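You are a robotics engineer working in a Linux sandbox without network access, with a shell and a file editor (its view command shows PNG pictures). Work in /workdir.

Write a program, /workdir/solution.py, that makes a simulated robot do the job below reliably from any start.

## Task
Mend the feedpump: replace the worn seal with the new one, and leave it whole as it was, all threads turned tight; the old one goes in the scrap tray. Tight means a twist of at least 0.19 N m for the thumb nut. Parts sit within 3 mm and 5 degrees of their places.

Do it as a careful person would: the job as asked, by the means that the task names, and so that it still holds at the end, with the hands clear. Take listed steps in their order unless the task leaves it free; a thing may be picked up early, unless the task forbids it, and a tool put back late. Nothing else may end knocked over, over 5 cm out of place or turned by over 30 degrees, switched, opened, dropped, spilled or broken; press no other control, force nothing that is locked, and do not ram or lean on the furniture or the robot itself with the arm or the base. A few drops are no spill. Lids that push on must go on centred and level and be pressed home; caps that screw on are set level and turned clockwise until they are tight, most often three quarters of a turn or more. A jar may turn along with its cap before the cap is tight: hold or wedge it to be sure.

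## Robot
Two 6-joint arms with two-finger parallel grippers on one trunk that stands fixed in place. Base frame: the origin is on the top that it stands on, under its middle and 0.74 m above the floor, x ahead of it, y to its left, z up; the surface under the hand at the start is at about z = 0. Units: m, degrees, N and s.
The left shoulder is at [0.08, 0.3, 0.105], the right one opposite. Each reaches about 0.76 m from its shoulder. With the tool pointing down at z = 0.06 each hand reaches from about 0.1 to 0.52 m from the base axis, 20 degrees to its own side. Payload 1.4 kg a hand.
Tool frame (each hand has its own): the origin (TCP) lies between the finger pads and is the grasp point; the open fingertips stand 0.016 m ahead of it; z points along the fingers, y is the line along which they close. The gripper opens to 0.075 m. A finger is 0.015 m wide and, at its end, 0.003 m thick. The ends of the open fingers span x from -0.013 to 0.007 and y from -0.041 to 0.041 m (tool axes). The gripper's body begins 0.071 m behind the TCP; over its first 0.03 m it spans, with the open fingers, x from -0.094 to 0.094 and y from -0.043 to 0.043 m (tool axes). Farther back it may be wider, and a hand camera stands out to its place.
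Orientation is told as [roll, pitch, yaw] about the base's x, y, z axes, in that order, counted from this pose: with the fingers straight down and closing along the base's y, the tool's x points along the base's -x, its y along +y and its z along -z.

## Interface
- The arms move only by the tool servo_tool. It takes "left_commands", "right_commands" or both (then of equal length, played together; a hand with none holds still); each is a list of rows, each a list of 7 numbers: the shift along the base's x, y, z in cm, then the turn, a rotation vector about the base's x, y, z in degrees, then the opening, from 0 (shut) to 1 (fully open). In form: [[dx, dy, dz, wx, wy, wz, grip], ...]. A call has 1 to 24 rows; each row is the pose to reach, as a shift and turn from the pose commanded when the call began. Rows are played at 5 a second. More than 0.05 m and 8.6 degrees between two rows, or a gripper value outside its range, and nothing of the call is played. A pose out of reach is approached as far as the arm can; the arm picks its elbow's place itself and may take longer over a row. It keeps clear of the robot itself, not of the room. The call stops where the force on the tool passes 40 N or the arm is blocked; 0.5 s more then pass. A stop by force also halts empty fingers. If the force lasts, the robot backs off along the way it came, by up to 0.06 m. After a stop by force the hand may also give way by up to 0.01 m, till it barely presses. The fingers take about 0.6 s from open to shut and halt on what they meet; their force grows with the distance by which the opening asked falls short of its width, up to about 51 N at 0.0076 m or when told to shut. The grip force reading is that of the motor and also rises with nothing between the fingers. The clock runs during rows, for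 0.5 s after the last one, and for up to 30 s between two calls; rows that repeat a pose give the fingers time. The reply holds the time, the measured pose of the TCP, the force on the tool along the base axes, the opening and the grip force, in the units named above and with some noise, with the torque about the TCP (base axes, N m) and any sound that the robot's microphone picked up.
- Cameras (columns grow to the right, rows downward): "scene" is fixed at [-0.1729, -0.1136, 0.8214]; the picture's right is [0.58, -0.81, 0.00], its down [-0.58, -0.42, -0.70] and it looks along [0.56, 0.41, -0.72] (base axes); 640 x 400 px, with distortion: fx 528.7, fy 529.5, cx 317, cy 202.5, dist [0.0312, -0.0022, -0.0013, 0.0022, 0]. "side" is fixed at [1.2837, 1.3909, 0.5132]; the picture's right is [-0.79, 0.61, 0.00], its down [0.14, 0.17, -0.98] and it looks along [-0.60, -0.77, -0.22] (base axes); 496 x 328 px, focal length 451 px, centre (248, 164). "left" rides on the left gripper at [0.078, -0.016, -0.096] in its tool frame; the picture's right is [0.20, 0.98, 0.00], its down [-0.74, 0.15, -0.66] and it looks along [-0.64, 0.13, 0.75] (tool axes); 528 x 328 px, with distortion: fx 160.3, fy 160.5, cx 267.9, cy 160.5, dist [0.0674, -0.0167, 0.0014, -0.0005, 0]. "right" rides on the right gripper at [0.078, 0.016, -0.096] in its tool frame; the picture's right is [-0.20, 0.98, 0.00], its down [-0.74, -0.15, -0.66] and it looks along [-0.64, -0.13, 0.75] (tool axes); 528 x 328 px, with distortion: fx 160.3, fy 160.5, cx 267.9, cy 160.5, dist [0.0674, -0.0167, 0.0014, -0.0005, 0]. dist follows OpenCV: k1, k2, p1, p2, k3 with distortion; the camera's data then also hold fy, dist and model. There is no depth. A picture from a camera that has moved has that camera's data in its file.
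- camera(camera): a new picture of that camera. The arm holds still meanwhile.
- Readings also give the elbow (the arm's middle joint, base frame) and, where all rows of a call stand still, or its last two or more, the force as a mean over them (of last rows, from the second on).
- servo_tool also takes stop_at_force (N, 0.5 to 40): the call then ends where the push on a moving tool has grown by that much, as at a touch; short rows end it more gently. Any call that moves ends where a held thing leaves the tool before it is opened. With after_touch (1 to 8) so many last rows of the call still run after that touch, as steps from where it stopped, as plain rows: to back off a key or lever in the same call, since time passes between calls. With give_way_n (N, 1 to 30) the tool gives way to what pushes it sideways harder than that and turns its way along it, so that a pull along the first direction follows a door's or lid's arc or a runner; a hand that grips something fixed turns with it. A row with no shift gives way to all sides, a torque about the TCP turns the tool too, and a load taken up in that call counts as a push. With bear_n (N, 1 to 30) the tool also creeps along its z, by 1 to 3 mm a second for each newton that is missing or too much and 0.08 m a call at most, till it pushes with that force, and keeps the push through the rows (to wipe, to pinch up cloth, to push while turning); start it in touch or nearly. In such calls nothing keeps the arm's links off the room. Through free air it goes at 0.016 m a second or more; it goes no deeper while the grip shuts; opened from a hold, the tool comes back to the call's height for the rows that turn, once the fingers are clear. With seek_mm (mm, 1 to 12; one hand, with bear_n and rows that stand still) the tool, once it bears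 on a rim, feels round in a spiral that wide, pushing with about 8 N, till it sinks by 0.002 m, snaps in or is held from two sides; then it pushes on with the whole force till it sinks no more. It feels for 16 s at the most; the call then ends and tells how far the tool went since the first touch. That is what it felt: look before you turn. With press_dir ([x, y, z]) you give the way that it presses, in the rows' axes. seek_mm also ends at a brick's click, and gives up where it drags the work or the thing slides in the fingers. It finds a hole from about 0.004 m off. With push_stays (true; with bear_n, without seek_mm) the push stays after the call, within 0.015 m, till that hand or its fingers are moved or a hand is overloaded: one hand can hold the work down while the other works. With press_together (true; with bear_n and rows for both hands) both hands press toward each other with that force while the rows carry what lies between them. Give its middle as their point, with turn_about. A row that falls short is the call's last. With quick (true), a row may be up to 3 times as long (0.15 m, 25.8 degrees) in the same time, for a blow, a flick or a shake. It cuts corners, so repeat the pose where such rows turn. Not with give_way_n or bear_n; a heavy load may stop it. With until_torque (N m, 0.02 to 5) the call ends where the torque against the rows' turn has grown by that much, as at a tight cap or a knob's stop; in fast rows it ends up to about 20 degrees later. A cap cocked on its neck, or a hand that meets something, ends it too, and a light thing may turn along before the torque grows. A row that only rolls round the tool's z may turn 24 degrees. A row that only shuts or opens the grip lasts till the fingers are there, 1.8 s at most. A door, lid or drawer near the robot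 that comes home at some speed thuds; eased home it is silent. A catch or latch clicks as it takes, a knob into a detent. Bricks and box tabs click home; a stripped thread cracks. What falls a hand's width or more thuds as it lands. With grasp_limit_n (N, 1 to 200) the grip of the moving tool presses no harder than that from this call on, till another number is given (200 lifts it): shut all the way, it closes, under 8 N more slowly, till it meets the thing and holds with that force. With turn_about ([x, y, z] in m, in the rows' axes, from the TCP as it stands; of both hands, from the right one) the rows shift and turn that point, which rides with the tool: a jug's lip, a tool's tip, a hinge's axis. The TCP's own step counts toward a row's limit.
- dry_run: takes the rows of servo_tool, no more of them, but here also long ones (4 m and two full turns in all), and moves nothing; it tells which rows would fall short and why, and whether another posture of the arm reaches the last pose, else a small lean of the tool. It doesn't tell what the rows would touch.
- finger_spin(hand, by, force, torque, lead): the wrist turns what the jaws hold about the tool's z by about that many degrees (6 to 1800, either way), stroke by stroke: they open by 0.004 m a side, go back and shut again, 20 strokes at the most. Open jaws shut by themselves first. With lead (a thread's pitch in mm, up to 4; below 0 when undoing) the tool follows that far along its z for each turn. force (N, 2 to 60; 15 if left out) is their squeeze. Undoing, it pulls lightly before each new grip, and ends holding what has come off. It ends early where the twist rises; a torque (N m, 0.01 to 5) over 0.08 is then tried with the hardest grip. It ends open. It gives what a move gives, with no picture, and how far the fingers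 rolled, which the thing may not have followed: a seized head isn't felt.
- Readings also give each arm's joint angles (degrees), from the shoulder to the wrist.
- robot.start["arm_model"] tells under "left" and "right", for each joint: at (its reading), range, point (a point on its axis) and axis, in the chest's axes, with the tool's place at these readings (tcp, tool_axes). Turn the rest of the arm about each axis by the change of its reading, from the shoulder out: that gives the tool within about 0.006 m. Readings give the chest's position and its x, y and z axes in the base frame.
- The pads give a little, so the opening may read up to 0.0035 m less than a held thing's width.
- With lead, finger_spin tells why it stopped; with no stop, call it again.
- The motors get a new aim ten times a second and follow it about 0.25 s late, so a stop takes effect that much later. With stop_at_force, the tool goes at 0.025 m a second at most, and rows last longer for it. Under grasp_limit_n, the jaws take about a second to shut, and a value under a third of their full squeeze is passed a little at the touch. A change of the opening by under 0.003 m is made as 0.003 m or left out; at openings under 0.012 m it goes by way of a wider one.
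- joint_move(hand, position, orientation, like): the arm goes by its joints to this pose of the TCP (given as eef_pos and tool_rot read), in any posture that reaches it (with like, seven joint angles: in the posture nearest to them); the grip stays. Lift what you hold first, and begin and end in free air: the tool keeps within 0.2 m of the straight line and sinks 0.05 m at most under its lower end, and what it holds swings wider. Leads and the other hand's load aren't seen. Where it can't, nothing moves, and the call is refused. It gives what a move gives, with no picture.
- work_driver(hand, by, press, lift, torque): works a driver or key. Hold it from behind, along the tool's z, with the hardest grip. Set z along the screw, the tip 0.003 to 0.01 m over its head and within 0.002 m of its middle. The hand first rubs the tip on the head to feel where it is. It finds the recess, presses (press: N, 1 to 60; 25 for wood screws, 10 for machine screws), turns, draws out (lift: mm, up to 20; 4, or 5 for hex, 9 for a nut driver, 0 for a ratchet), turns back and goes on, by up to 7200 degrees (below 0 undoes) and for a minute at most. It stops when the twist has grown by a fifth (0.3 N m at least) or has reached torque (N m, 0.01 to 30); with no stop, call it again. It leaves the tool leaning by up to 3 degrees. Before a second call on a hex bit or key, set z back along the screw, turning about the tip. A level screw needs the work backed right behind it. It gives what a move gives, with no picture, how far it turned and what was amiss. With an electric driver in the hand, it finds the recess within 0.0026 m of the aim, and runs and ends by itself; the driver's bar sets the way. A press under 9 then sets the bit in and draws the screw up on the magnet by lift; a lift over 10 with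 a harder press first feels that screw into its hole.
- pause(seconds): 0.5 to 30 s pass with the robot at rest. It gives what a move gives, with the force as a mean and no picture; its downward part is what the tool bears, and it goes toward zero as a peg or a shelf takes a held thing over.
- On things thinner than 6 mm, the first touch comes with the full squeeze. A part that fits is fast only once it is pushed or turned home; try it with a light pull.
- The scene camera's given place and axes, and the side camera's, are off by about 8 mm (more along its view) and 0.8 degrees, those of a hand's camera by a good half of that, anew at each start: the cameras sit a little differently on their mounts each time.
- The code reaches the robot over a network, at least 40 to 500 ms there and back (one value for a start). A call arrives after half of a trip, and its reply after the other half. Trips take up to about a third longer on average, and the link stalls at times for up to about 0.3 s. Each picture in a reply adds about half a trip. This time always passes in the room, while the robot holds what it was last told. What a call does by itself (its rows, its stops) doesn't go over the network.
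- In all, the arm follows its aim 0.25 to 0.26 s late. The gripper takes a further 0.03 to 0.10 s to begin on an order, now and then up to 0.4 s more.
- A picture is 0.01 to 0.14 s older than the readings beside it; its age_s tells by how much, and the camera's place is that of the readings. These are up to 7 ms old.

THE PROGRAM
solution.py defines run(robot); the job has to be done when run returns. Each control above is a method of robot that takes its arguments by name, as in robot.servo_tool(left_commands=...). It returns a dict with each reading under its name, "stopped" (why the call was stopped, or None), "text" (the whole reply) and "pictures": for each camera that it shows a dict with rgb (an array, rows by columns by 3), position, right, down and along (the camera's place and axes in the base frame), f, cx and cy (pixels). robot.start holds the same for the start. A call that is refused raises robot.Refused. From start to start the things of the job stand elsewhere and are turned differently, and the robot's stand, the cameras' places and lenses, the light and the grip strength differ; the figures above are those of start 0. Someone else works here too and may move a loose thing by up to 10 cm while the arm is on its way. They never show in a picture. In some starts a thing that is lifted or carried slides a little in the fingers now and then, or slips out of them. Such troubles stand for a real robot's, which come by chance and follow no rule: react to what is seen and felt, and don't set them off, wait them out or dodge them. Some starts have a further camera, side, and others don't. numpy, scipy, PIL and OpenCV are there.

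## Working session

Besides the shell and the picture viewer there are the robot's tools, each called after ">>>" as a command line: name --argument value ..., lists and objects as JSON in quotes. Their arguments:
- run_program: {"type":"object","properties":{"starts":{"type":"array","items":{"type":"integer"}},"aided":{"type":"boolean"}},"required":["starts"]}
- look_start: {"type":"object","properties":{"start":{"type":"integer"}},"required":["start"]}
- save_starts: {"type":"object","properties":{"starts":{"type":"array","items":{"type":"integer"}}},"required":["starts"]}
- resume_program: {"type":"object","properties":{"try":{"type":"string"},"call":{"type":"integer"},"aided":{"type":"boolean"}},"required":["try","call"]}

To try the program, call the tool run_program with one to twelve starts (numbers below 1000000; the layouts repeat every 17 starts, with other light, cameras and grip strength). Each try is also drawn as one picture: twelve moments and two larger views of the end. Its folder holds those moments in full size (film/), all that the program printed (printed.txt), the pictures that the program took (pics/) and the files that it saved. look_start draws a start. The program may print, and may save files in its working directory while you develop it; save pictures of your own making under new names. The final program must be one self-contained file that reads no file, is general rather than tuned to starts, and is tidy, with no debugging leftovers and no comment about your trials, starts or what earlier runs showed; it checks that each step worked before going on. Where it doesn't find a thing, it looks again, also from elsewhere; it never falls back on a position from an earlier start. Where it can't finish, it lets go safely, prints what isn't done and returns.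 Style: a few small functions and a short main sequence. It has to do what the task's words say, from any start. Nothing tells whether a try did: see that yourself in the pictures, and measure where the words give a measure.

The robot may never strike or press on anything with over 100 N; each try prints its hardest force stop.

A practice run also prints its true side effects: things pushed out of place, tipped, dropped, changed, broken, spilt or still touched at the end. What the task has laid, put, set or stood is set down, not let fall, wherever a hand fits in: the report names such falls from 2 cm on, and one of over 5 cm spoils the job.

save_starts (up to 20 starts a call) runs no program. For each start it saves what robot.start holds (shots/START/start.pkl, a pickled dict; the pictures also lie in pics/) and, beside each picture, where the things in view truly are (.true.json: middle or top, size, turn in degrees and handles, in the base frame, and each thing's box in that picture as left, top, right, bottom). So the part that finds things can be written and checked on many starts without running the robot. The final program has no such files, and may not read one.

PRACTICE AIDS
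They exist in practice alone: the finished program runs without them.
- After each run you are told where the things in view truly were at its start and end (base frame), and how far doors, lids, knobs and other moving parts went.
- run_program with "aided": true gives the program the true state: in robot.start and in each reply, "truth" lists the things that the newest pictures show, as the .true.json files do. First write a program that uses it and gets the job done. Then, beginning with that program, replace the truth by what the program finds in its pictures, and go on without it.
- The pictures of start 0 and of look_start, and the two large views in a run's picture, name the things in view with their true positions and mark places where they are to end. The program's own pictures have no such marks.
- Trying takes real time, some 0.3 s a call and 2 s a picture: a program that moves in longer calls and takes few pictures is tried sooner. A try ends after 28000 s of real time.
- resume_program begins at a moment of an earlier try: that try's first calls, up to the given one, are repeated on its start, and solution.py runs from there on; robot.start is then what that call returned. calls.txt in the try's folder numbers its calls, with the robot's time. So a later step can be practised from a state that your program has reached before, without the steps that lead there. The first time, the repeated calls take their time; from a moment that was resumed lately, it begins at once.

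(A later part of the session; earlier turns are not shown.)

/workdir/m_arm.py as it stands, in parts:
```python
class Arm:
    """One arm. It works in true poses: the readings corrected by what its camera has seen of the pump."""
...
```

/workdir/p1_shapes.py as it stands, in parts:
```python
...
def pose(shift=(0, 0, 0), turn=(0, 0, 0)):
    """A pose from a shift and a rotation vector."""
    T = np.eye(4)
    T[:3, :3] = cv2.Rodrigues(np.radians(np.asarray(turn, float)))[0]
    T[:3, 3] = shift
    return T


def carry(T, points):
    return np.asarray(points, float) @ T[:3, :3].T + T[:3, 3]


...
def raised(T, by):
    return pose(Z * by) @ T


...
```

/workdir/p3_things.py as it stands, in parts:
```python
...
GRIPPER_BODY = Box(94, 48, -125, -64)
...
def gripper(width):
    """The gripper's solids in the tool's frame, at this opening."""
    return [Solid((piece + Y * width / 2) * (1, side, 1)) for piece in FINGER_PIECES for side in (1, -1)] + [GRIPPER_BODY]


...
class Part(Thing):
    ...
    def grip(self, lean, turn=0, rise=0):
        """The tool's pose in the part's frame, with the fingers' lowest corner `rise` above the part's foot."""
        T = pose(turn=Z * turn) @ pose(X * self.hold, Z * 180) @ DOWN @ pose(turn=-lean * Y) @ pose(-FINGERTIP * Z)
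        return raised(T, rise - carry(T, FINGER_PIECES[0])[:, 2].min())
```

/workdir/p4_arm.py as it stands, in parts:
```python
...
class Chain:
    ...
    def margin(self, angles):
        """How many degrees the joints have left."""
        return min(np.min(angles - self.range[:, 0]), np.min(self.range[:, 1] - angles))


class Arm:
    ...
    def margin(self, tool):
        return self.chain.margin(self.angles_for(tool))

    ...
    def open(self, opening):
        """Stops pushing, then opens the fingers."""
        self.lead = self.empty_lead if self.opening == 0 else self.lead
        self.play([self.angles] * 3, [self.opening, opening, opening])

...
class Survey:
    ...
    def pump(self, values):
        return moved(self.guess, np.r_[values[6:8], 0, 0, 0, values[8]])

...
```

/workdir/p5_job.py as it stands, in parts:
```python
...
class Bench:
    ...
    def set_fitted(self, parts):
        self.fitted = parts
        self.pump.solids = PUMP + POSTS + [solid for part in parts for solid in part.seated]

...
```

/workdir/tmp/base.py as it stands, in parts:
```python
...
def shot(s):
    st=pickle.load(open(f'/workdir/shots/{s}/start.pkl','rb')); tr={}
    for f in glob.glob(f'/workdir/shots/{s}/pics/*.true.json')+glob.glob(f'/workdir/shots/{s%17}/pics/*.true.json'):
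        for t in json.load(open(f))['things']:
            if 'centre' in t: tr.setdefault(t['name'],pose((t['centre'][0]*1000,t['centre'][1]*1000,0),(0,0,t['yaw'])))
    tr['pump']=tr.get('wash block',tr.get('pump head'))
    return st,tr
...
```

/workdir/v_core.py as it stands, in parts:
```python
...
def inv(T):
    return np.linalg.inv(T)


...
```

```bash
cd /workdir; cat p5_job.py
```

```text
# ---------------------------------------------------------------- seeing and moving about the bench

GOOD_FIT = 0.42
LYING = freedom((12, 12, 1), (0.3, 0.3, 10))


def sightings_of(view, thing, near, within):
    """Where a picture may show a thing that lies within some distance of a place: by its colour, or else by its edges."""
    painted = next((solid for solid in thing.solids if solid.colour), None)
    if painted:
        spots = view.patches(painted.colour, painted.corners[:, 2].mean())
    else:
        spots = [near[:3, 3] * (1, 1, 0) + (x, y, 0) for x in range(-120, 121, 24) for y in range(-120, 121, 24)]
    starts = [pose(spot, Z * turn) for spot in spots if apart(pose(spot), near) < within for turn in thing.turns]
    found = find(view, thing.solids, starts, LYING, most=4)
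    return [(T, share) for T, share in found if share > GOOD_FIT and len(view.edges(thing.solids, T)) > 0.2 * len(thing.solids[0].lines)]


def upright(T, height=0):
    return pose((*T[:2, 3], height), Z * np.degrees(np.arctan2(T[1, 0], T[0, 0])))


class Bench:
    """What stands where, and the arm that works among it."""

    def __init__(self, robot):
        self.robot, self.arm, self.held, self.grip = robot, None, None, None
        self.pump = Thing("pump", PUMP, range(0, 360, 30))
        self.tray = Thing("scrap tray", TRAY, range(0, 90, 30))
        self.nuts = [Part("thumb nut", NUT, 26, (x, 0, 111), STUD_TOP, leans=(0, 12, 24)) for x in STUDS]
        self.bar = Part("clamp bar", BAR, 26, Z * 102.1, STUD_TOP, 4, (15, 25), range(0, 180, 30))
        self.head = Part("pump head", HEAD, 40, Z * 62.2, STUD_TOP, 27, (20, 30), range(0, 180, 30))
        self.collar = Part("seal collar", COLLAR, 22, Z * 80, PLUNGER_TOP)
        self.worn_seal = Part("worn seal", WORN_SEAL, 21, Z * 70, PLUNGER_TOP)
        self.new_seal = Part("new seal", NEW_SEAL, 21, Z * 70, PLUNGER_TOP, berth=55)
        self.things = [self.pump, self.tray, self.new_seal]
        self.set_fitted([self.worn_seal, self.collar, self.head, self.bar, *self.nuts])

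    def set_fitted(self, parts):
        self.fitted = parts
        self.pump.solids = PUMP + POSTS + [solid for part in parts for solid in part.seated]

    def hand(self, tool, opening):
        """The gripper and what it holds, as (solids, pose), with the tool at this pose."""
        return [(gripper(round(opening)), tool)] + ([(self.held.solids, tool @ inv(self.grip))] if self.held else [])

    def others(self, but=None):
        return [(thing.solids, thing.at) for thing in self.things if thing.at is not None and thing is not but]

    def room(self, hand, but=None):
        return min(gap_between(*mine, *other) for mine in hand for other in self.others(but))

    def frame(self, view):
        view.eye = self.arm.tool @ self.arm.mount
        view.screens = self.hand(self.arm.tool, self.arm.width) + self.others()
        return view

    def look(self):
        return self.frame(self.arm.look())

    def sight(self, view, doubt=0.6):
        """Corrects the arm by the pump in a new picture, if it shows well."""
        pump, to_pump = self.pump, inv(self.pump.at)
        seen, share = follow(view, pump.solids, pump.at, freedom(1.5, 0.4, (to_pump @ self.arm.tool)[:3, 3]))
        if share < doubt:
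            wider = find(view, pump.solids, [pump.at], freedom(8, 3, (to_pump @ view.eye)[:3, 3]))[0]
            seen, share = wider if wider[1] > share + 0.03 else (seen, share)
        if share < GOOD_FIT or len(view.edges(pump.solids, seen)) < 200:
            return False
        pump.at = self.survey.add(inv(seen) @ self.arm.tool)
        self.frame(view)
        return True

    def see_pump(self):
        view = self.look()
        if not self.sight(view):
            self.arm.move(self.arm.leaned(raised(self.arm.tool, 30)))
            self.measure_pump()
            raise Setback("the pump was not where it had been")
        return view

    def spot_pump(self):
        """Finds the pump roughly, with any camera."""
        pictures = self.robot.start["pictures"]
        for _ in range(3):
            views = [View(picture) for picture in pictures.values()]
            found = [(share * min(1, len(view.edges(self.pump.solids, T)) / 500), T)
                     for view in views for T, share in sightings_of(view, self.pump, np.eye(4), 750)]
            if found:
                self.pump.at = upright(max(found, key=lambda one: one[0])[1])
                return views
            pictures = {name: self.robot.camera(camera=name)["pictures"][name] for name in pictures}
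        raise Setback("the pump is nowhere to be seen")

    def measure_pump(self):
        """Looks at the pump from several sides, which also tells how the arm is off."""
        arm, pump, views = self.arm, self.pump, []
        for back, height, swing in [(50, 185, 0), (20, 170, 60), (0, 160, 0), (20, 165, -60), (0, 158, -100), (0, 158, 100)]:
            middle = pump.at[:3, 3]
            self.travel(arm.leaned(arm.above(middle + back * unit(arm.chain.shoulder - middle), height, swing)), 12 if views else 30)
            view = self.look()
            if not views:
                found = sightings_of(view, pump, pump.at, 150)
                starts = [upright(T) @ pose(turn=Z * turn) for T, _ in found[:1] + [(pump.at, 0)] for turn in (0, 180)]
                fits = [find(view, pump.solids, [T], freedom(8, 3, (inv(T) @ view.eye)[:3, 3]))[0] for T in starts]
                seen, share = max(fits, key=lambda one: one[1])
                if share < GOOD_FIT:
                    continue
                self.survey = Survey(arm, upright(seen))
                pump.at = self.survey.add(inv(seen) @ arm.tool)
            if self.sight(self.frame(view), doubt=1):
                views.append(view)
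        if len(views) < 4:
            raise Setback("the hand camera does not see the pump well")
        return views

    def lookouts(self, near):
        """New pictures of the bench: round a place, then from above the pump and from all round it."""
        arm, pump = self.arm, self.pump.at
        ring = [carry(pump, (x, y, 0)) for x, y in [(0, 0), (-130, -60), (130, -60), (0, -130), (-130, 20), (130, 20)]]
        inward = near[:3, 3] + 30 * unit(arm.chain.shoulder - near[:3, 3])
        for point, height in [(inward, 100)] + [(point, 160) for point in ring]:
            for swing in (0, 90, -90):
                tool = arm.leaned(arm.above(point, height, swing))
                if arm.margin(tool) > 1 and self.room(self.hand(tool, arm.width)) > 12:
                    self.travel(tool)
                    view = self.look()
                    self.sight(view)
                    yield view

    def hunt(self, thing, near, views=()):
        """Looks for a thing till two pictures agree on its place."""
        thing.at, earlier = None, []
        for view in chain(views, self.lookouts(near)):
            found = [T for T, _ in sightings_of(view, thing, near, 450)]
            for T in found:
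                if any(apart(T, U) < 20 for U in earlier):
                    thing.at = upright(T)
                    return
            earlier += found
        raise Setback(f"the {thing.name} is nowhere to be seen")

    def check(self, thing, view, mm):
        """Corrects the place of a thing on the bench, if the picture shows it there."""
        T, share = find(view, thing.solids, [thing.at], freedom((mm, mm, 0), (0, 0, 0 if len(thing.turns) == 1 else 2)))[0]
        if share > GOOD_FIT:
            thing.at = T
        return share > GOOD_FIT

    def travel(self, goal, room=12):
        """Goes up, across at the lowest height that leaves this room, and down to the goal."""
        arm = self.arm
        start = arm.pose_at(arm.aim)
        for height in np.arange(max(start[2, 3], goal[2, 3]), 260, 8):
            up, over = (arm.leaned(raised(T, height - T[2, 3])) for T in (start, goal))
            ends = arm.angles_for(up), arm.angles_for(over)
            way = list(np.linspace(*ends, int(max(norm(difference(over, up)[3:]) / 7.5, apart(over, up) / 30)) + 2))
            if all(self.room(self.hand(arm.pose_at(angles), max(arm.width, arm.opening))) > room for angles in way):
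                break
        if height > start[2, 3] + 1:
            arm.move(up)
        arm.play(way)
        if height > goal[2, 3] + 1:
            arm.move(goal)

    def comfort(self, part, at, grip, opening, lift):
        """How well a grip on a part at this pose suits: room round the hand, joint travel left and a free view. At most 0."""
        arm, tool = self.arm, at @ grip
        angles = arm.angles_for(tool)
        reach = min(arm.chain.margin(angles), arm.margin(raised(tool, lift)) + 4)
        if reach < 1:
            return -99
        room = min(self.room([(gripper(opening), raised(tool, up))], but=part) for up in (0, 12))
        room = min(room, carry(tool, GRIPPER_BODY.corners)[:, 2].min() - 10)
        eye = carry(inv(self.pump.at) @ tool, arm.mount[:3, 3])
        top = carry(inv(self.pump.at) @ at, [(0, 0, part.height)])
        hidden = any(solid.hides(top, eye)[0] for solid in PUMP)
        return min(room - 6, 0) + min(reach - 10, 0) / 3 - 3 * hidden - abs(angles - arm.aim)[5] / 400

    def best_turn(self, part, at, grip, lift):
        """The pose at which to put a part down, turned as suits the hand if the part is round; and how well that suits."""
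        options = [at @ pose(turn=Z * turn) for turn in (range(0, 360, 15) if part.round else [0])]
        return max(((T, self.comfort(part, T, grip, part.width + 12, lift)) for T in options), key=lambda one: one[1])

    def best_grip(self, part, at, rise, lift):
        """The grip for a part at this pose that also serves at its seat, and the shift sideways that leaves most room."""
        options = []
        for lean in part.leans:
            for turn in range(0, 360, 15 if part.round else 180):
                grip = part.grip(lean, turn, rise)
                if turn == 0 or not part.round:
                    later = self.best_turn(part, self.pump.at @ part.seat, grip, part.post - part.seat[2, 3])[1]
                options += [(self.comfort(part, at, T, part.width + 12, lift) + later / 3 - lean / 20 - abs(side) / 3, T)
                            for side in (0, -3.5, 3.5) for T in [grip @ pose(Y * side)]]
            score, grip = max(options, key=lambda one: one[0])
            if score > -0.7 - lean / 20:
                break
        if score < -20:
            raise Setback(f"the {part.name} is out of reach")
        return grip

    def free_spot(self, part):
        """The nearest clear place on the bench, beside or before the pump, where the held part can be put down."""
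        for spot in sorted(((x, y, 0) for x in range(-240, 241, 20) for y in range(-200, 21, 20)), key=norm):
            at = self.pump.at @ pose(spot)
            if all(gap_between(part.solids, at, thing.solids, thing.at) > thing.berth for thing in self.things if thing.at is not None):
                at, comfort = self.best_turn(part, at, self.grip, 40)
                if comfort > -1:
                    return at
        raise Setback(f"there is no room for the {part.name}")


# ---------------------------------------------------------------- the job

TURNING_HEIGHT, SWEEP = 132, 105
SNUG, TIGHT = 0.2, (0.35, 0.28)
FEELING = [(0, 0)] + [(r * np.cos(a), r * np.sin(a)) for r in (2, 4) for a in np.arange(6) * np.pi / 3]


class Job(Bench):
    def begin(self):
        """Picks the arm, and finds the pump, the tray and the new seal."""
        if self.arm is None:
            self.spot_pump()
            arms = sorted((Arm(self.robot, hand) for hand in ("left", "right")), key=lambda arm: norm(arm.chain.shoulder - self.pump.at[:3, 3]))
            self.things += [Thing("foot", ROBOT_FOOT, at=pose(arm.chain.shoulder)) for arm in arms]
            self.things += [Thing("mast", MAST, at=np.eye(4)), Thing("other hand", gripper(FULL_OPENING), at=arms[1].tool)]
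            self.arm = arms[0]
        self.arm.move(self.arm.leaned(raised(self.arm.tool, 185 - self.arm.tool[2, 3])))
        if self.arm.find_mount() < GOOD_FIT:
            raise Setback("the hand camera does not see its fingers well")
        views = self.measure_pump()
        for thing in (self.tray, self.new_seal):
            self.hunt(thing, self.pump.at, views)

    def approach(self, tool, opening):
        self.arm.opening = opening
        self.travel(tool, 8)
        self.arm.settle(tool, 2)

    def hold(self, part, at):
        """Shuts the fingers on a part at this pose."""
        arm = self.arm
        arm.shut()
        if abs(arm.width + 1 - part.width) > 3:
            arm.open(part.width + 12)
            arm.move(arm.leaned(raised(arm.tool, part.height + 15)))
            raise Setback(f"the fingers missed the {part.name}")
        self.held, self.grip = part, inv(at) @ arm.tool
        self.grip = self.grip @ pose(Y * carry(inv(self.grip), 0 * X)[1])
        self.things = [thing for thing in self.things if thing is not part]
        self.set_fitted([other for other in self.fitted if other is not part])

    def lift(self, by):
        """Lifts the held part straight up and makes up for its weight."""
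        arm = self.arm
        goal = arm.leaned(raised(arm.pose_at(arm.aim), by))
        arm.move(goal, pace=8)
        if (goal - arm.tool)[2, 3] > 5:
            arm.settle(goal, 3)
        self.still_held()

    def still_held(self):
        if self.held and self.arm.width < self.held.width - 5:
            raise Setback(f"the {self.held.name} slipped from the fingers")

    def let_go(self):
        arm, part = self.arm, self.held
        arm.open(part.width + 12)
        self.held = None
        arm.move(arm.leaned(raised(arm.tool, part.height + 12)), pace=10)

    def take_off(self, part):
        """Takes a part off the pump."""
        arm, clear = self.arm, part.post + 12 - part.seat[2, 3]
        fitted = self.fitted
        self.set_fitted([other for other in fitted if other is not part])
        grip = self.best_grip(part, self.pump.at @ part.seat, 2, clear)
        self.set_fitted(fitted)
        self.approach(arm.leaned(raised(self.pump.at @ part.seat @ grip, part.height + 10)), part.width + 12)
        self.see_pump()
        arm.settle(self.pump.at @ part.seat @ grip, 1.5, pace=8)
        self.hold(part, self.pump.at @ part.seat)
        self.lift(clear)

    def pick_up(self, part):
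        """Takes a part off the bench, with the fingertips down on the bench so that its height in them is known."""
        arm, hover = self.arm, part.height + 15
        for _ in range(4):
            planned, grip = part.at, self.best_grip(part, part.at, 0, hover)
            self.approach(arm.leaned(raised(planned @ grip, hover)), part.width + 12)
            view = self.look()
            self.sight(view)
            if not self.check(part, view, 8):
                self.hunt(part, planned, [view])
            elif apart(part.at, planned) < 12:
                break
        else:
            raise Setback(f"the {part.name} does not stay put")
        grip = self.best_grip(part, part.at, 0, hover) if self.room([(gripper(part.width + 12), part.at @ grip)], part) < 4 else grip
        floor = arm.touch_down(part.at @ grip)
        part.at = raised(part.at, floor)
        seen = self.check(part, self.look(), 2)
        at, part.at = part.at, upright(part.at)
        if not seen or abs(floor) > 7:
            arm.move(raised(arm.tool, hover))
            raise Setback(f"the fingers did not get down beside the {part.name}")
        arm.ease(raised(at @ grip, -1))
        self.hold(part, at)
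        self.lift(20)

    def set_down(self, part, at):
        arm = self.arm
        self.travel(arm.leaned(raised(at @ self.grip, 15)))
        arm.settle(raised(at @ self.grip, 10), 3)
        self.still_held()
        if not -9 < arm.touch_down(at @ self.grip) < 6:
            arm.move(raised(arm.tool, 20))
            self.things.append(Thing("bad spot", part.solids, at=at))
            raise Setback(f"the {part.name} would not stand there")
        self.still_held()
        part.at = upright(arm.tool @ inv(self.grip), at[2, 3])
        self.things.append(part)
        self.let_go()

    def align(self, part, seat):
        """Brings the held part just over its post, by a picture that shows both."""
        arm, grip = self.arm, self.grip
        over = raised(seat, part.post + 3 - seat[2, 3])
        ways = freedom((2, 2, 0.1), (1, 1, 0)) if part.round else freedom((2, 2, 1), 1.5)
        self.travel(arm.leaned(raised(self.pump.at @ over @ grip, 8)), 8)
        for _ in range(4):
            arm.settle(arm.leaned(self.pump.at @ over @ self.grip), 1.5)
            self.still_held()
            view = self.see_pump()
            at, share = follow(view, part.solids, arm.tool @ inv(grip), ways)
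            if share > GOOD_FIT:
                self.grip = inv(at) @ arm.tool
            if apart(at, self.pump.at @ over) < 1.2:
                break
        return over

    def put_on(self, part, rest):
        """Sets the held part over its post and lowers it till it rests at this height."""
        arm = self.arm
        seat = inv(self.pump.at) @ self.best_turn(part, self.pump.at @ part.seat, self.grip, part.post - part.seat[2, 3])[0]
        over = self.align(part, seat)
        for x, y in FEELING:
            arm.ease(arm.leaned(pose((x, y, -10)) @ self.pump.at @ over @ self.grip), pace=5)
            self.still_held()
            if (arm.tool @ inv(self.grip))[2, 3] < part.post - 3.5:
                break
        else:
            self.lift(15)
            raise Setback(f"the {part.name} did not go on")
        height = arm.touch_down(self.pump.at @ raised(seat, rest - seat[2, 3]) @ self.grip, 10)
        self.still_held()
        if abs(height) > 2.5:
            self.lift(part.post + 12 - rest)
            raise Setback(f"the {part.name} did not come to rest at its seat")
        self.set_fitted(self.fitted + [part])
        self.let_go()

    def round_nut(self, nut, swings, height=TURNING_HEIGHT):
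        """The joint angles that turn the hand about a nut through these swings, following its thread."""
        arm, centre = self.arm, (self.pump.at @ nut.seat)[:3, 3]
        return [arm.angles_for(arm.leaned(arm.above(centre, height + swing / 200, swing), 0.5)) for swing in swings]

    def surround(self, nut, swing):
        """Puts the open fingers round a nut."""
        arm = self.arm
        self.approach(arm.leaned(raised(arm.pose_at(self.round_nut(nut, [swing])[0]), 24)), 38)
        self.see_pump()
        arm.settle(arm.pose_at(self.round_nut(nut, [swing])[0]), 1.5)

    def unscrew(self, nut):
        """Turns a nut stroke by stroke till a light pull lifts it, and takes it off."""
        arm = self.arm
        self.surround(nut, -SWEEP)
        way = self.round_nut(nut, np.linspace(-SWEEP, SWEEP, 10))
        last = self.round_nut(nut, np.linspace(-SWEEP, -12, 5), NUT_REST + FINGERTIP + 2.5)
        for stroke in range(24):
            arm.play(way[:1] + way + way[-1:] + way[::-1], [38] + [20] * 11 + [38] * 10, quick=True)
            if stroke >= 10:
                arm.play(last[:1] + last + last[-1:], [38] + [20] * 6, quick=True)
                before = arm.tool
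                arm.move(arm.leaned(raised(arm.pose_at(arm.aim), 10)), pace=4)
                if (arm.tool - before)[2, 3] > 4:
                    self.hold(nut, raised(self.pump.at @ nut.seat, NUT_REST - nut.seat[2, 3] + (arm.tool - before)[2, 3]))
                    return self.lift(12)
                arm.play(last[-1:] + last[::-1], [20] + [38] * 5, quick=True)
        raise Setback("a thumb nut does not come off")

    def twist_home(self, nut):
        """Turns a nut slowly with the hardest grip. Tells whether the twist rose to a tight one."""
        arm = self.arm
        way = self.round_nut(nut, np.arange(40, -41, -5))
        for torque in TIGHT:
            arm.play(way[:1] * 2, quick=True)
            arm.shut()
            gripped = arm.width > nut.width - 4
            arm.play(way, until_torque=torque)
            tight = gripped and "torque" in arm.stopped
            arm.open(38)
            if tight:
                return True
        return False

    def screw_down(self, nut):
        arm = self.arm
        self.surround(nut, SWEEP)
        way = self.round_nut(nut, np.linspace(SWEEP, -SWEEP, 10))
        for _ in range(24):
            arm.play(way[:1] + way, [38] + [20] * 10, quick=True, until_torque=SNUG)
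            if arm.stopped:
                arm.open(38)
                if self.twist_home(nut):
                    return self.check_nut(nut)
            back = [angles for angles in way[::-1] if (angles - arm.aim)[5] * (way[0] - way[-1])[5] >= 0]
            arm.play([arm.aim] + (back or way[:1]), [arm.opening] + [38] * max(len(back), 1), quick=True)
        raise Setback("a thumb nut does not bite")

    def check_nut(self, nut):
        """Makes sure by a picture that a nut is right down on the bar."""
        arm = self.arm
        arm.move(arm.leaned(raised(arm.tool, 24)))
        view = self.see_pump()
        view.screens = self.hand(arm.tool, arm.width)
        seat = self.pump.at @ nut.seat
        at, share = find(view, nut.solids, [raised(seat, 3)], freedom((0.3, 0.3, 3)))[0]
        if share > GOOD_FIT and (at - seat)[2, 3] > 3:
            raise Setback("a thumb nut jams above the bar")

    def take(self, part):
        if part is self.held:
            return
        if part not in self.fitted:
            self.pick_up(part)
        elif part in self.nuts:
            self.unscrew(part)
        else:
            self.take_off(part)

    def put_aside(self, part):
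        self.take(part)
        self.set_down(part, self.free_spot(part))

    def scrap(self, part):
        arm, tray = self.arm, self.tray
        self.take(part)
        for _ in range(3):
            at = self.best_turn(part, raised(tray.at, TRAY_FLOOR), self.grip, 60, )[0]
            self.travel(arm.leaned(raised(at @ self.grip, 70)))
            view = self.look()
            if not self.check(tray, view, 8):
                self.hunt(tray, tray.at, [view])
            elif apart(tray.at, at) < 15:
                return self.set_down(part, at)
        raise Setback("the scrap tray does not stay put")

    def fit(self, part):
        if part not in self.fitted:
            self.take(part)
            self.put_on(part, NUT_REST if part in self.nuts else part.seat[2, 3])

    def tighten(self, nut):
        self.surround(nut, 40)
        if not self.twist_home(nut):
            return self.screw_down(nut)
        self.check_nut(nut)

    def withdraw(self):
        arm = self.arm
        middle = self.pump.at[:3, 3]
        self.travel(arm.leaned(arm.above(middle + 70 * unit(arm.chain.shoulder - middle), 190)))

    def steps(self):
        first, second = self.nuts
        return ([("find the things", self.begin)]
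                + [(f"take off the {part.name}", partial(self.put_aside, part)) for part in (first, second, self.bar, self.head, self.collar)]
                + [("scrap the worn seal", partial(self.scrap, self.worn_seal))]
                + [(f"fit the {part.name}", partial(self.fit, part)) for part in (self.new_seal, self.collar, self.head, self.bar)]
                + [step for nut in (second, first) for step in [("fit a thumb nut", partial(self.fit, nut)), ("screw it down", partial(self.screw_down, nut))]]
                + [("tighten the other nut again", partial(self.tighten, second)), ("take the hand away", self.withdraw)])
```

```bash
cd /workdir; cat x_dev.py; cat build.sh; cat tmp/base.py; cat tmp/g1.py; cat mont.py
```

```text
import pickle, os
np.set_printoptions(precision=2, suppress=True, linewidth=200)
LOG=[]; TXT=open('log.txt','w')
def log(*a): print(*a,file=TXT,flush=True)
class Rec:
    def __init__(s,robot): s.robot=robot; s.start=robot.start; s.Refused=robot.Refused; s.n=0; s.truth={}; s.tag=''; s.ctx=None
    def __getattr__(s,name):
        def call(**k):
            r=getattr(s.robot,name)(**k); s.n+=1
            LOG.append((name,s.tag,k,r,s.ctx() if s.ctx else None))
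            if 'truth' in r and name=='camera': s.truth=r['truth']
            extra=[l for l in r['text'].split('\n') if not l.startswith(('t:','left_','right_','chest','taken','stops so far')) and 'joints allow' not in l]
            if extra or r['stopped']: log('   #',s.n,name,r['stopped'],extra)
            return r
        return call
def show(arm,tag,frame=np.eye(4)):
    T=inv(frame)@arm.tool; h=arm.hand; r=arm.reply
    log(arm.robot.n,tag,'t',r['t'],T[:3,3],Rotation.from_matrix((T@DOWN)[:3,:3]).as_euler('xyz',degrees=True),'F',r[h+'_contact_force'],'T',r[h+'_torque'],'w',round(arm.width,1),r[h+'_finger_force'])
def truth(robot,*names):
    log('   truth',[(t['name'],t['centre'],t['yaw'],t['tilt']) for t in robot.truth if 'centre' in t and (t['name'] in names or not names and t['name'] not in('leaflet','scrap tray','wash block'))])
def dump(): pickle.dump(LOG,open('log2.pkl','wb'))
def save_state(arm,sv,**k): pickle.dump((dict(arm.__dict__,robot=None,chain=arm.chain.__dict__),dict(sv.__dict__,arm=None),k),open('state%d.pkl'%arm.robot.n,'wb'))
def load_state(robot,f,n=None):
    a,s,k=pickle.load(open(f,'rb')); arm=Arm.__new__(Arm); arm.__dict__=a; ch=Chain.__new__(Chain); ch.__dict__=a['chain']; arm.chain=ch; arm.robot=robot
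    sv=Survey.__new__(Survey); sv.__dict__=s; sv.arm=arm; robot.n=int(f.split('state')[-1][:-4]) if n is None else n; return arm,sv,k
def hand_at(P,x,y,z,yaw): return P@pose((x,y,z),(0,0,yaw))@DOWN
def place(solids,T): return [s.placed(T) for s in solids]
def sight(arm,sv,solids,wide=False,screens=()):
    v=arm.look(); T=inv(v.eye)@sv.pump; sc=v.screens+list(screens); eye=inv(T)[:3,3]
    if wide: T,s=search(v,solids,T,freedom(8,3,eye),sc); W=freedom(4,1.5,eye)
    else:
        W=freedom(1.5,0.4,(inv(sv.pump)@arm.tool)[:3,3]); T,s=search(v,solids,T,W,sc,blurs=(1.5,0.8),tries=800)
    T,q=fit(v,solids,T,W,sc); before=inv(sv.pump)@arm.tool
    if q>0.35: sv.add(T)
    log(arm.robot.n,'  sight q=%.2f'%q,'change',difference(inv(sv.pump)@arm.tool,before),'bias',arm.bias)
    return v
def calibrate_mount(arm):
    v=arm.look(); W=freedom(4,0.3,arm.given_mount[:3,3]); F=[FingerOutline(arm.width)]
    T,s=search(v,F,inv(arm.given_mount),W); T,q=fit(v,F,T,W); arm.mount=inv(T); log('mount',arm.mount[:3,3],q)
WHOLE=BODY+place(HEAD,pose(Z*62.2))+place(BAR,pose(Z*102.1))+place(NUT,pose((28,0,111)))+place(NUT,pose((-28,0,111)))
cat v_core.py v_view.py v_grip.py v_pump.py m_kin.py m_arm.py m_cal.py x_dev.py x_ops.py exp.py > solution.py; python3 -c "import ast;ast.parse(open('solution.py').read())"
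import sys; sys.path.insert(0,'/workdir')
import os
for _f in ('p1_shapes','p2_view','p3_things','p4_arm','p5_job'):
    if os.path.exists('/workdir/'+_f+'.py'): exec(open('/workdir/'+_f+'.py').read())
import pickle,glob,json,time
from mont import mont,plot
np.set_printoptions(precision=2, suppress=True, linewidth=200)
def shot(s):
    st=pickle.load(open(f'/workdir/shots/{s}/start.pkl','rb')); tr={}
    for f in glob.glob(f'/workdir/shots/{s}/pics/*.true.json')+glob.glob(f'/workdir/shots/{s%17}/pics/*.true.json'):
        for t in json.load(open(f))['things']:
            if 'centre' in t: tr.setdefault(t['name'],pose((t['centre'][0]*1000,t['centre'][1]*1000,0),(0,0,t['yaw'])))
    tr['pump']=tr.get('wash block',tr.get('pump head'))
    return st,tr
def draw(v,items,s=5,box=None,half=80,g=0.7):
    pts=[v.project(carry(T,e[:,:3])) for e,T in items]
    if box is None:
        c=np.vstack(pts); c=(c.min(0)+c.max(0))/2
    else: c=np.array(box)
    o=np.clip((c-half).astype(int),0,v.size-2*half)
    a=v.rgb[o[1]:o[1]+2*half,o[0]:o[0]+2*half,::-1]; a=(255*(a/255.)**g).astype(np.uint8)
    a=cv2.resize(a,None,fx=s,fy=s,interpolation=cv2.INTER_CUBIC)
    for p,col in zip(pts,[(0,0,255),(0,255,0),(255,0,0),(0,255,255),(255,0,255)]*3):
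        for q in (p-o+.5)*s-.5: cv2.circle(a,(int(q[0]*16),int(q[1]*16)),14,col,-1,cv2.LINE_AA,4)
    return a
exec(open('/workdir/tmp/base.py').read())
class R: pass
for s in map(int,sys.argv[1:]):
    st,tr=shot(s); r=R(); r.start=st; j=Job(r); t0=time.time()
    j.spot_pump(); e=difference(j.pump.at,tr['pump'])[[0,1,5]]; j.pump.at=tr['pump']; j.tray.at=tr['scrap tray']; j.new_seal.at=tr['new seal']
    arms = sorted((Arm(r, hand) for hand in ("left", "right")), key=lambda arm: norm(arm.chain.shoulder - j.pump.at[:3, 3]))
    j.things += [Thing("foot", ROBOT_FOOT, at=pose(arm.chain.shoulder)) for arm in arms]+[Thing("mast", MAST, at=np.eye(4)), Thing("other hand", gripper(FULL_OPENING), at=arms[1].tool)]
    j.arm=arm=arms[0]; out=[]
    def desc(at,g):
        T=inv(j.pump.at)@at@g; return 'yaw %d lean %d'%(np.degrees(np.arctan2(-T[0,1],T[1,1])),np.degrees(np.arccos(min(1,-T[2,2]))))
    sw=[round(arm.chain.margin(q)) for n in j.nuts for q in j.round_nut(n,[-SWEEP,0,SWEEP])]
    for p in j.nuts+[j.bar,j.head,j.collar,j.worn_seal]:
        j.set_fitted([o for o in j.fitted if o is not p]); j.grip=j.best_grip(p,j.pump.at@p.seat,2,p.post+12-p.seat[2,3]); j.held=p
        if p is j.worn_seal: break
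        p.at=j.free_spot(p); out.append('%s'%(inv(j.pump.at)@p.at)[:2,3].round().astype(int)); j.things.append(p)
    j.held=None; g=j.best_grip(j.new_seal,j.new_seal.at,0,25)
    print(s,e.round(),sw,' '.join(out),'| seal',desc(j.new_seal.at,g),'room %.1f'%j.room([(gripper(33),j.new_seal.at@g)],j.new_seal),'margin %d'%arm.margin(j.new_seal.at@g),'side',inv(g)[1,3].round(1),'%.0fs'%(time.time()-t0),flush=True)
import sys, cv2, numpy as np
def mont(files, cols, out, scale=1.0):
    ims=[cv2.imread(f) if isinstance(f,str) else f for f in files]
    h=max(i.shape[0] for i in ims); w=max(i.shape[1] for i in ims)
    rows=(len(ims)+cols-1)//cols
    M=np.zeros((rows*h,cols*w,3),np.uint8)
    for k,i in enumerate(ims):
        M[k//cols*h:k//cols*h+i.shape[0],k%cols*w:k%cols*w+i.shape[1]]=i
    if scale!=1: M=cv2.resize(M,None,fx=scale,fy=scale,interpolation=cv2.INTER_CUBIC if scale>1 else cv2.INTER_AREA)
    cv2.imwrite(out,M)
if __name__=='__main__':
    mont(sys.argv[4:],int(sys.argv[2]),sys.argv[1],float(sys.argv[3]))
def plot(series,w=800,h=170,title=''):
    im=np.full((h,w,3),255,np.uint8); lo=min(np.min(s) for s in series); hi=max(np.max(s) for s in series)+1e-9
    for s,c in zip(series,[(200,0,0),(0,0,220),(0,150,0),(150,0,150)]):
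        p=np.c_[np.linspace(40,w-5,len(s)),h-8-(np.array(s)-lo)/(hi-lo)*(h-16)].astype(np.int32)
        cv2.polylines(im,[p],False,c,1,cv2.LINE_AA)
        for q in p: cv2.circle(im,tuple(map(int,q)),1,c,-1)
    cv2.putText(im,'%.1f %s'%(hi,title),(0,14),0,.45,(0,0,0)); cv2.putText(im,'%.1f'%lo,(0,h-4),0,.45,(0,0,0)); im[-1]=0
    return im
```

View /workdir/start0/pics/000_scene.png

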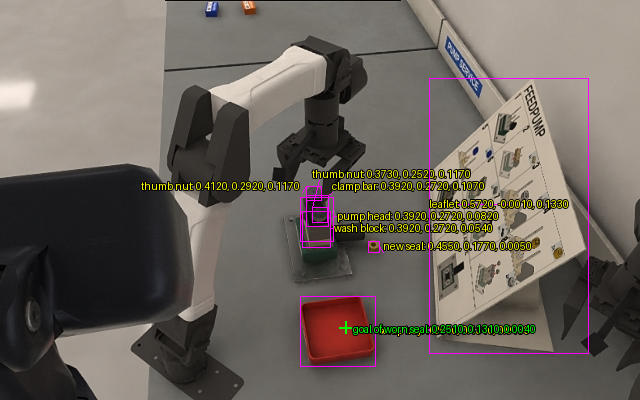

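```bash
cd /workdir; cat > tmp/g2.py <<'E'
exec(open('/workdir/tmp/base.py').read())
class R: pass
for s in map(int,sys.argv[1:]):
    st,tr=shot(s); r=R(); r.start=st; j=Job(r); t0=time.time()
    j.pump.at=tr['pump']; j.tray.at=tr['scrap tray']; j.new_seal.at=tr['new seal']
    arms = sorted((Arm(r, hand) for hand in ("left", "right")), key=lambda arm: norm(arm.chain.shoulder - j.pump.at[:3, 3]))
    j.arm=arm=arms[0]; j.set_fitted([]); p=j.new_seal; out=[]
    print(s,(inv(j.pump.at)@p.at)[:2,3])
    base=p.at@pose(turn=Z*np.degrees(np.arctan2(*(inv(p.at)@j.pump.at)[1::-1,0])))
    for lean in (0,12,24,36,48,-12,-24,-36):
      for roll in (0,-8,8):
        best=[]
        for turn in range(0,360,10):
            for side in (0,-3.5,3.5):
                g=p.grip(lean,turn,0)@pose(Z*16,X*roll)@pose(-Z*16+Y*side); T=base@g
                if arm.margin(T)<2: continue
                room=min(j.room([(gripper(33),raised(T,u))],p) for u in (0,12)); room=min(room,carry(T,GRIPPER_BODY.corners)[:,2].min()-10)
                best.append((round(room,1),turn,side,round(arm.margin(T))))
        print(lean,roll,sorted(best)[::-1][:3])
E
python3 tmp/g2.py 13; for s in $(seq 0 16); do python3 - <<E
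exec(open('/workdir/tmp/base.py').read())
st,tr=shot($s); print($s,tr['pump'][:2,3],(inv(tr['pump'])@tr['new seal'])[:2,3],(inv(tr['pump'])@tr['leaflet'])[:2,3] if 'leaflet' in tr else '')
E
done
```

```text
13 [-37.48  65.76]
0 0 [(np.float64(-3.9), 350, 3.5, 31), (np.float64(-3.9), 350, 0, 31), (np.float64(-3.9), 350, -3.5, 30)]
0 -8 [(np.float64(-2.2), 340, -3.5, 22), (np.float64(-2.3), 350, -3.5, 21), (np.float64(-3.2), 40, -3.5, 21)]
0 8 [(np.float64(-3.5), 0, -3.5, 41), (np.float64(-3.6), 10, -3.5, 42), (np.float64(-4.0), 0, 0, 41)]
12 0 [(np.float64(-3.6), 50, -3.5, 4), (np.float64(-3.6), 40, -3.5, 14), (np.float64(-3.6), 30, 0, 24)]
12 -8 [(np.float64(-2.7), 50, -3.5, 4), (np.float64(-3.0), 350, -3.5, 30), (np.float64(-3.0), 340, -3.5, 33)]
12 8 [(np.float64(-3.0), 190, 3.5, 13), (np.float64(-3.1), 240, 3.5, 29), (np.float64(-3.2), 250, 3.5, 32)]
24 0 [(np.float64(-3.2), 230, 3.5, 42), (np.float64(-3.6), 10, -3.5, 38), (np.float64(-3.7), 0, -3.5, 43)]
24 -8 [(np.float64(-2.9), 20, -3.5, 20), (np.float64(-3.4), 10, -3.5, 26), (np.float64(-3.7), 350, -3.5, 37)]
24 8 [(np.float64(-2.0), 240, 3.5, 37), (np.float64(-2.4), 240, 0, 37), (np.float64(-2.4), 230, 3.5, 31)]
36 0 [(np.float64(-3.4), 200, 3.5, 8), (np.float64(-3.5), 210, 3.5, 19), (np.float64(-4.0), 200, 0, 8)]
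36 -8 [(np.float64(-5.8), 200, 3.5, 12), (np.float64(-5.9), 200, 0, 12), (np.float64(-6.5), 0, 0, 35)]
36 8 [(np.float64(-3.4), 230, 3.5, 33), (np.float64(-3.4), 220, 3.5, 24), (np.float64(-3.4), 210, 3.5, 15)]
48 0 [(np.float64(-22.1), 350, 3.5, 44), (np.float64(-22.1), 350, 0, 43), (np.float64(-22.1), 350, -3.5, 43)]
48 -8 [(np.float64(-26.7), 350, 3.5, 40), (np.float64(-26.7), 340, 3.5, 43), (np.float64(-26.7), 330, 3.5, 42)]
48 8 [(np.float64(-26.7), 350, -3.5, 41), (np.float64(-26.7), 260, -3.5, 43), (np.float64(-26.7), 250, -3.5, 42)]
-12 0 [(np.float64(-2.3), 340, -3.5, 17), (np.float64(-2.3), 330, -3.5, 15), (np.float64(-2.6), 320, -3.5, 13)]
-12 -8 [(np.float64(-3.3), 310, 0, 9), (np.float64(-3.5), 320, -3.5, 8), (np.float64(-3.6), 320, 0, 9)]
-12 8 [(np.float64(-3.0), 10, -3.5, 37), (np.float64(-3.8), 350, -3.5, 28), (np.float64(-3.8), 0, -3.5, 32)]
-24 0 [(np.float64(-3.6), 350, 3.5, 9), (np.float64(-3.6), 350, 0, 8), (np.float64(-3.6), 350, -3.5, 8)]
-24 -8 [(np.float64(-3.4), 0, -3.5, 4), (np.float64(-3.7), 40, -3.5, 27), (np.float64(-3.7), 30, -3.5, 20)]
-24 8 [(np.float64(-2.9), 340, -3.5, 11), (np.float64(-3.8), 350, -3.5, 17), (np.float64(-3.8), 10, -3.5, 30)]
-36 0 [(np.float64(-3.7), 30, -3.5, 28), (np.float64(-3.7), 20, -3.5, 19), (np.float64(-3.7), 10, -3.5, 11)]
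-36 -8 [(np.float64(-3.8), 30, 0, 17), (np.float64(-3.8), 20, 0, 8), (np.float64(-3.9), 40, -3.5, 26)]
-36 8 [(np.float64(-3.8), 350, -3.5, 4), (np.float64(-3.9), 20, -3.5, 31), (np.float64(-3.9), 10, -3.5, 21)]
0 [392. 272.] [ 22.63 111.72] [ 65.76 320.32]
1 [322. 202.] [-178.9   -71.42] [ 28.28 316.78]
2 [322. 202.] [-118.79  -89.1 ] [-45.25 335.17]
3 [357. 237.] [-144.96  -31.82] [-55.15 281.43]
4 [322. 202.] [-130.81   89.8 ] [ -4.24 292.74]
5 [322. 202.] [-105.36   37.48] [ 33.94 294.16]
6 [392. 272.] [ 53.74 -90.51] [-70.   379.72]
7 [322. 202.] [ 95.46 -24.75] [-98.29 342.95]
8 [357. 308.] [ -50.91 -111.72] [113.14 321.03]
9 [322. 202.] [-146.37   84.15] [ 10.61 335.88]
10 [322. 343.] [ 24.04 -76.37] [ 80.61 247.49]
11 [357. 237.] [-286.38  -75.66] [ 74.25 282.14]
12 [357. 237.] [-142.13 -169.  ] [-83.44 387.49]
13 [322. 202.] [-37.48  65.76] [-31.11 343.65]
14 [286. 166.] [-141.42  125.87] [-106.07  377.6 ]
15 [235. -80.] [-234.  -13.] [ 25. 329.]
16 [357. 237.] [-127.99  -19.09] [-29.7 248.9]
```

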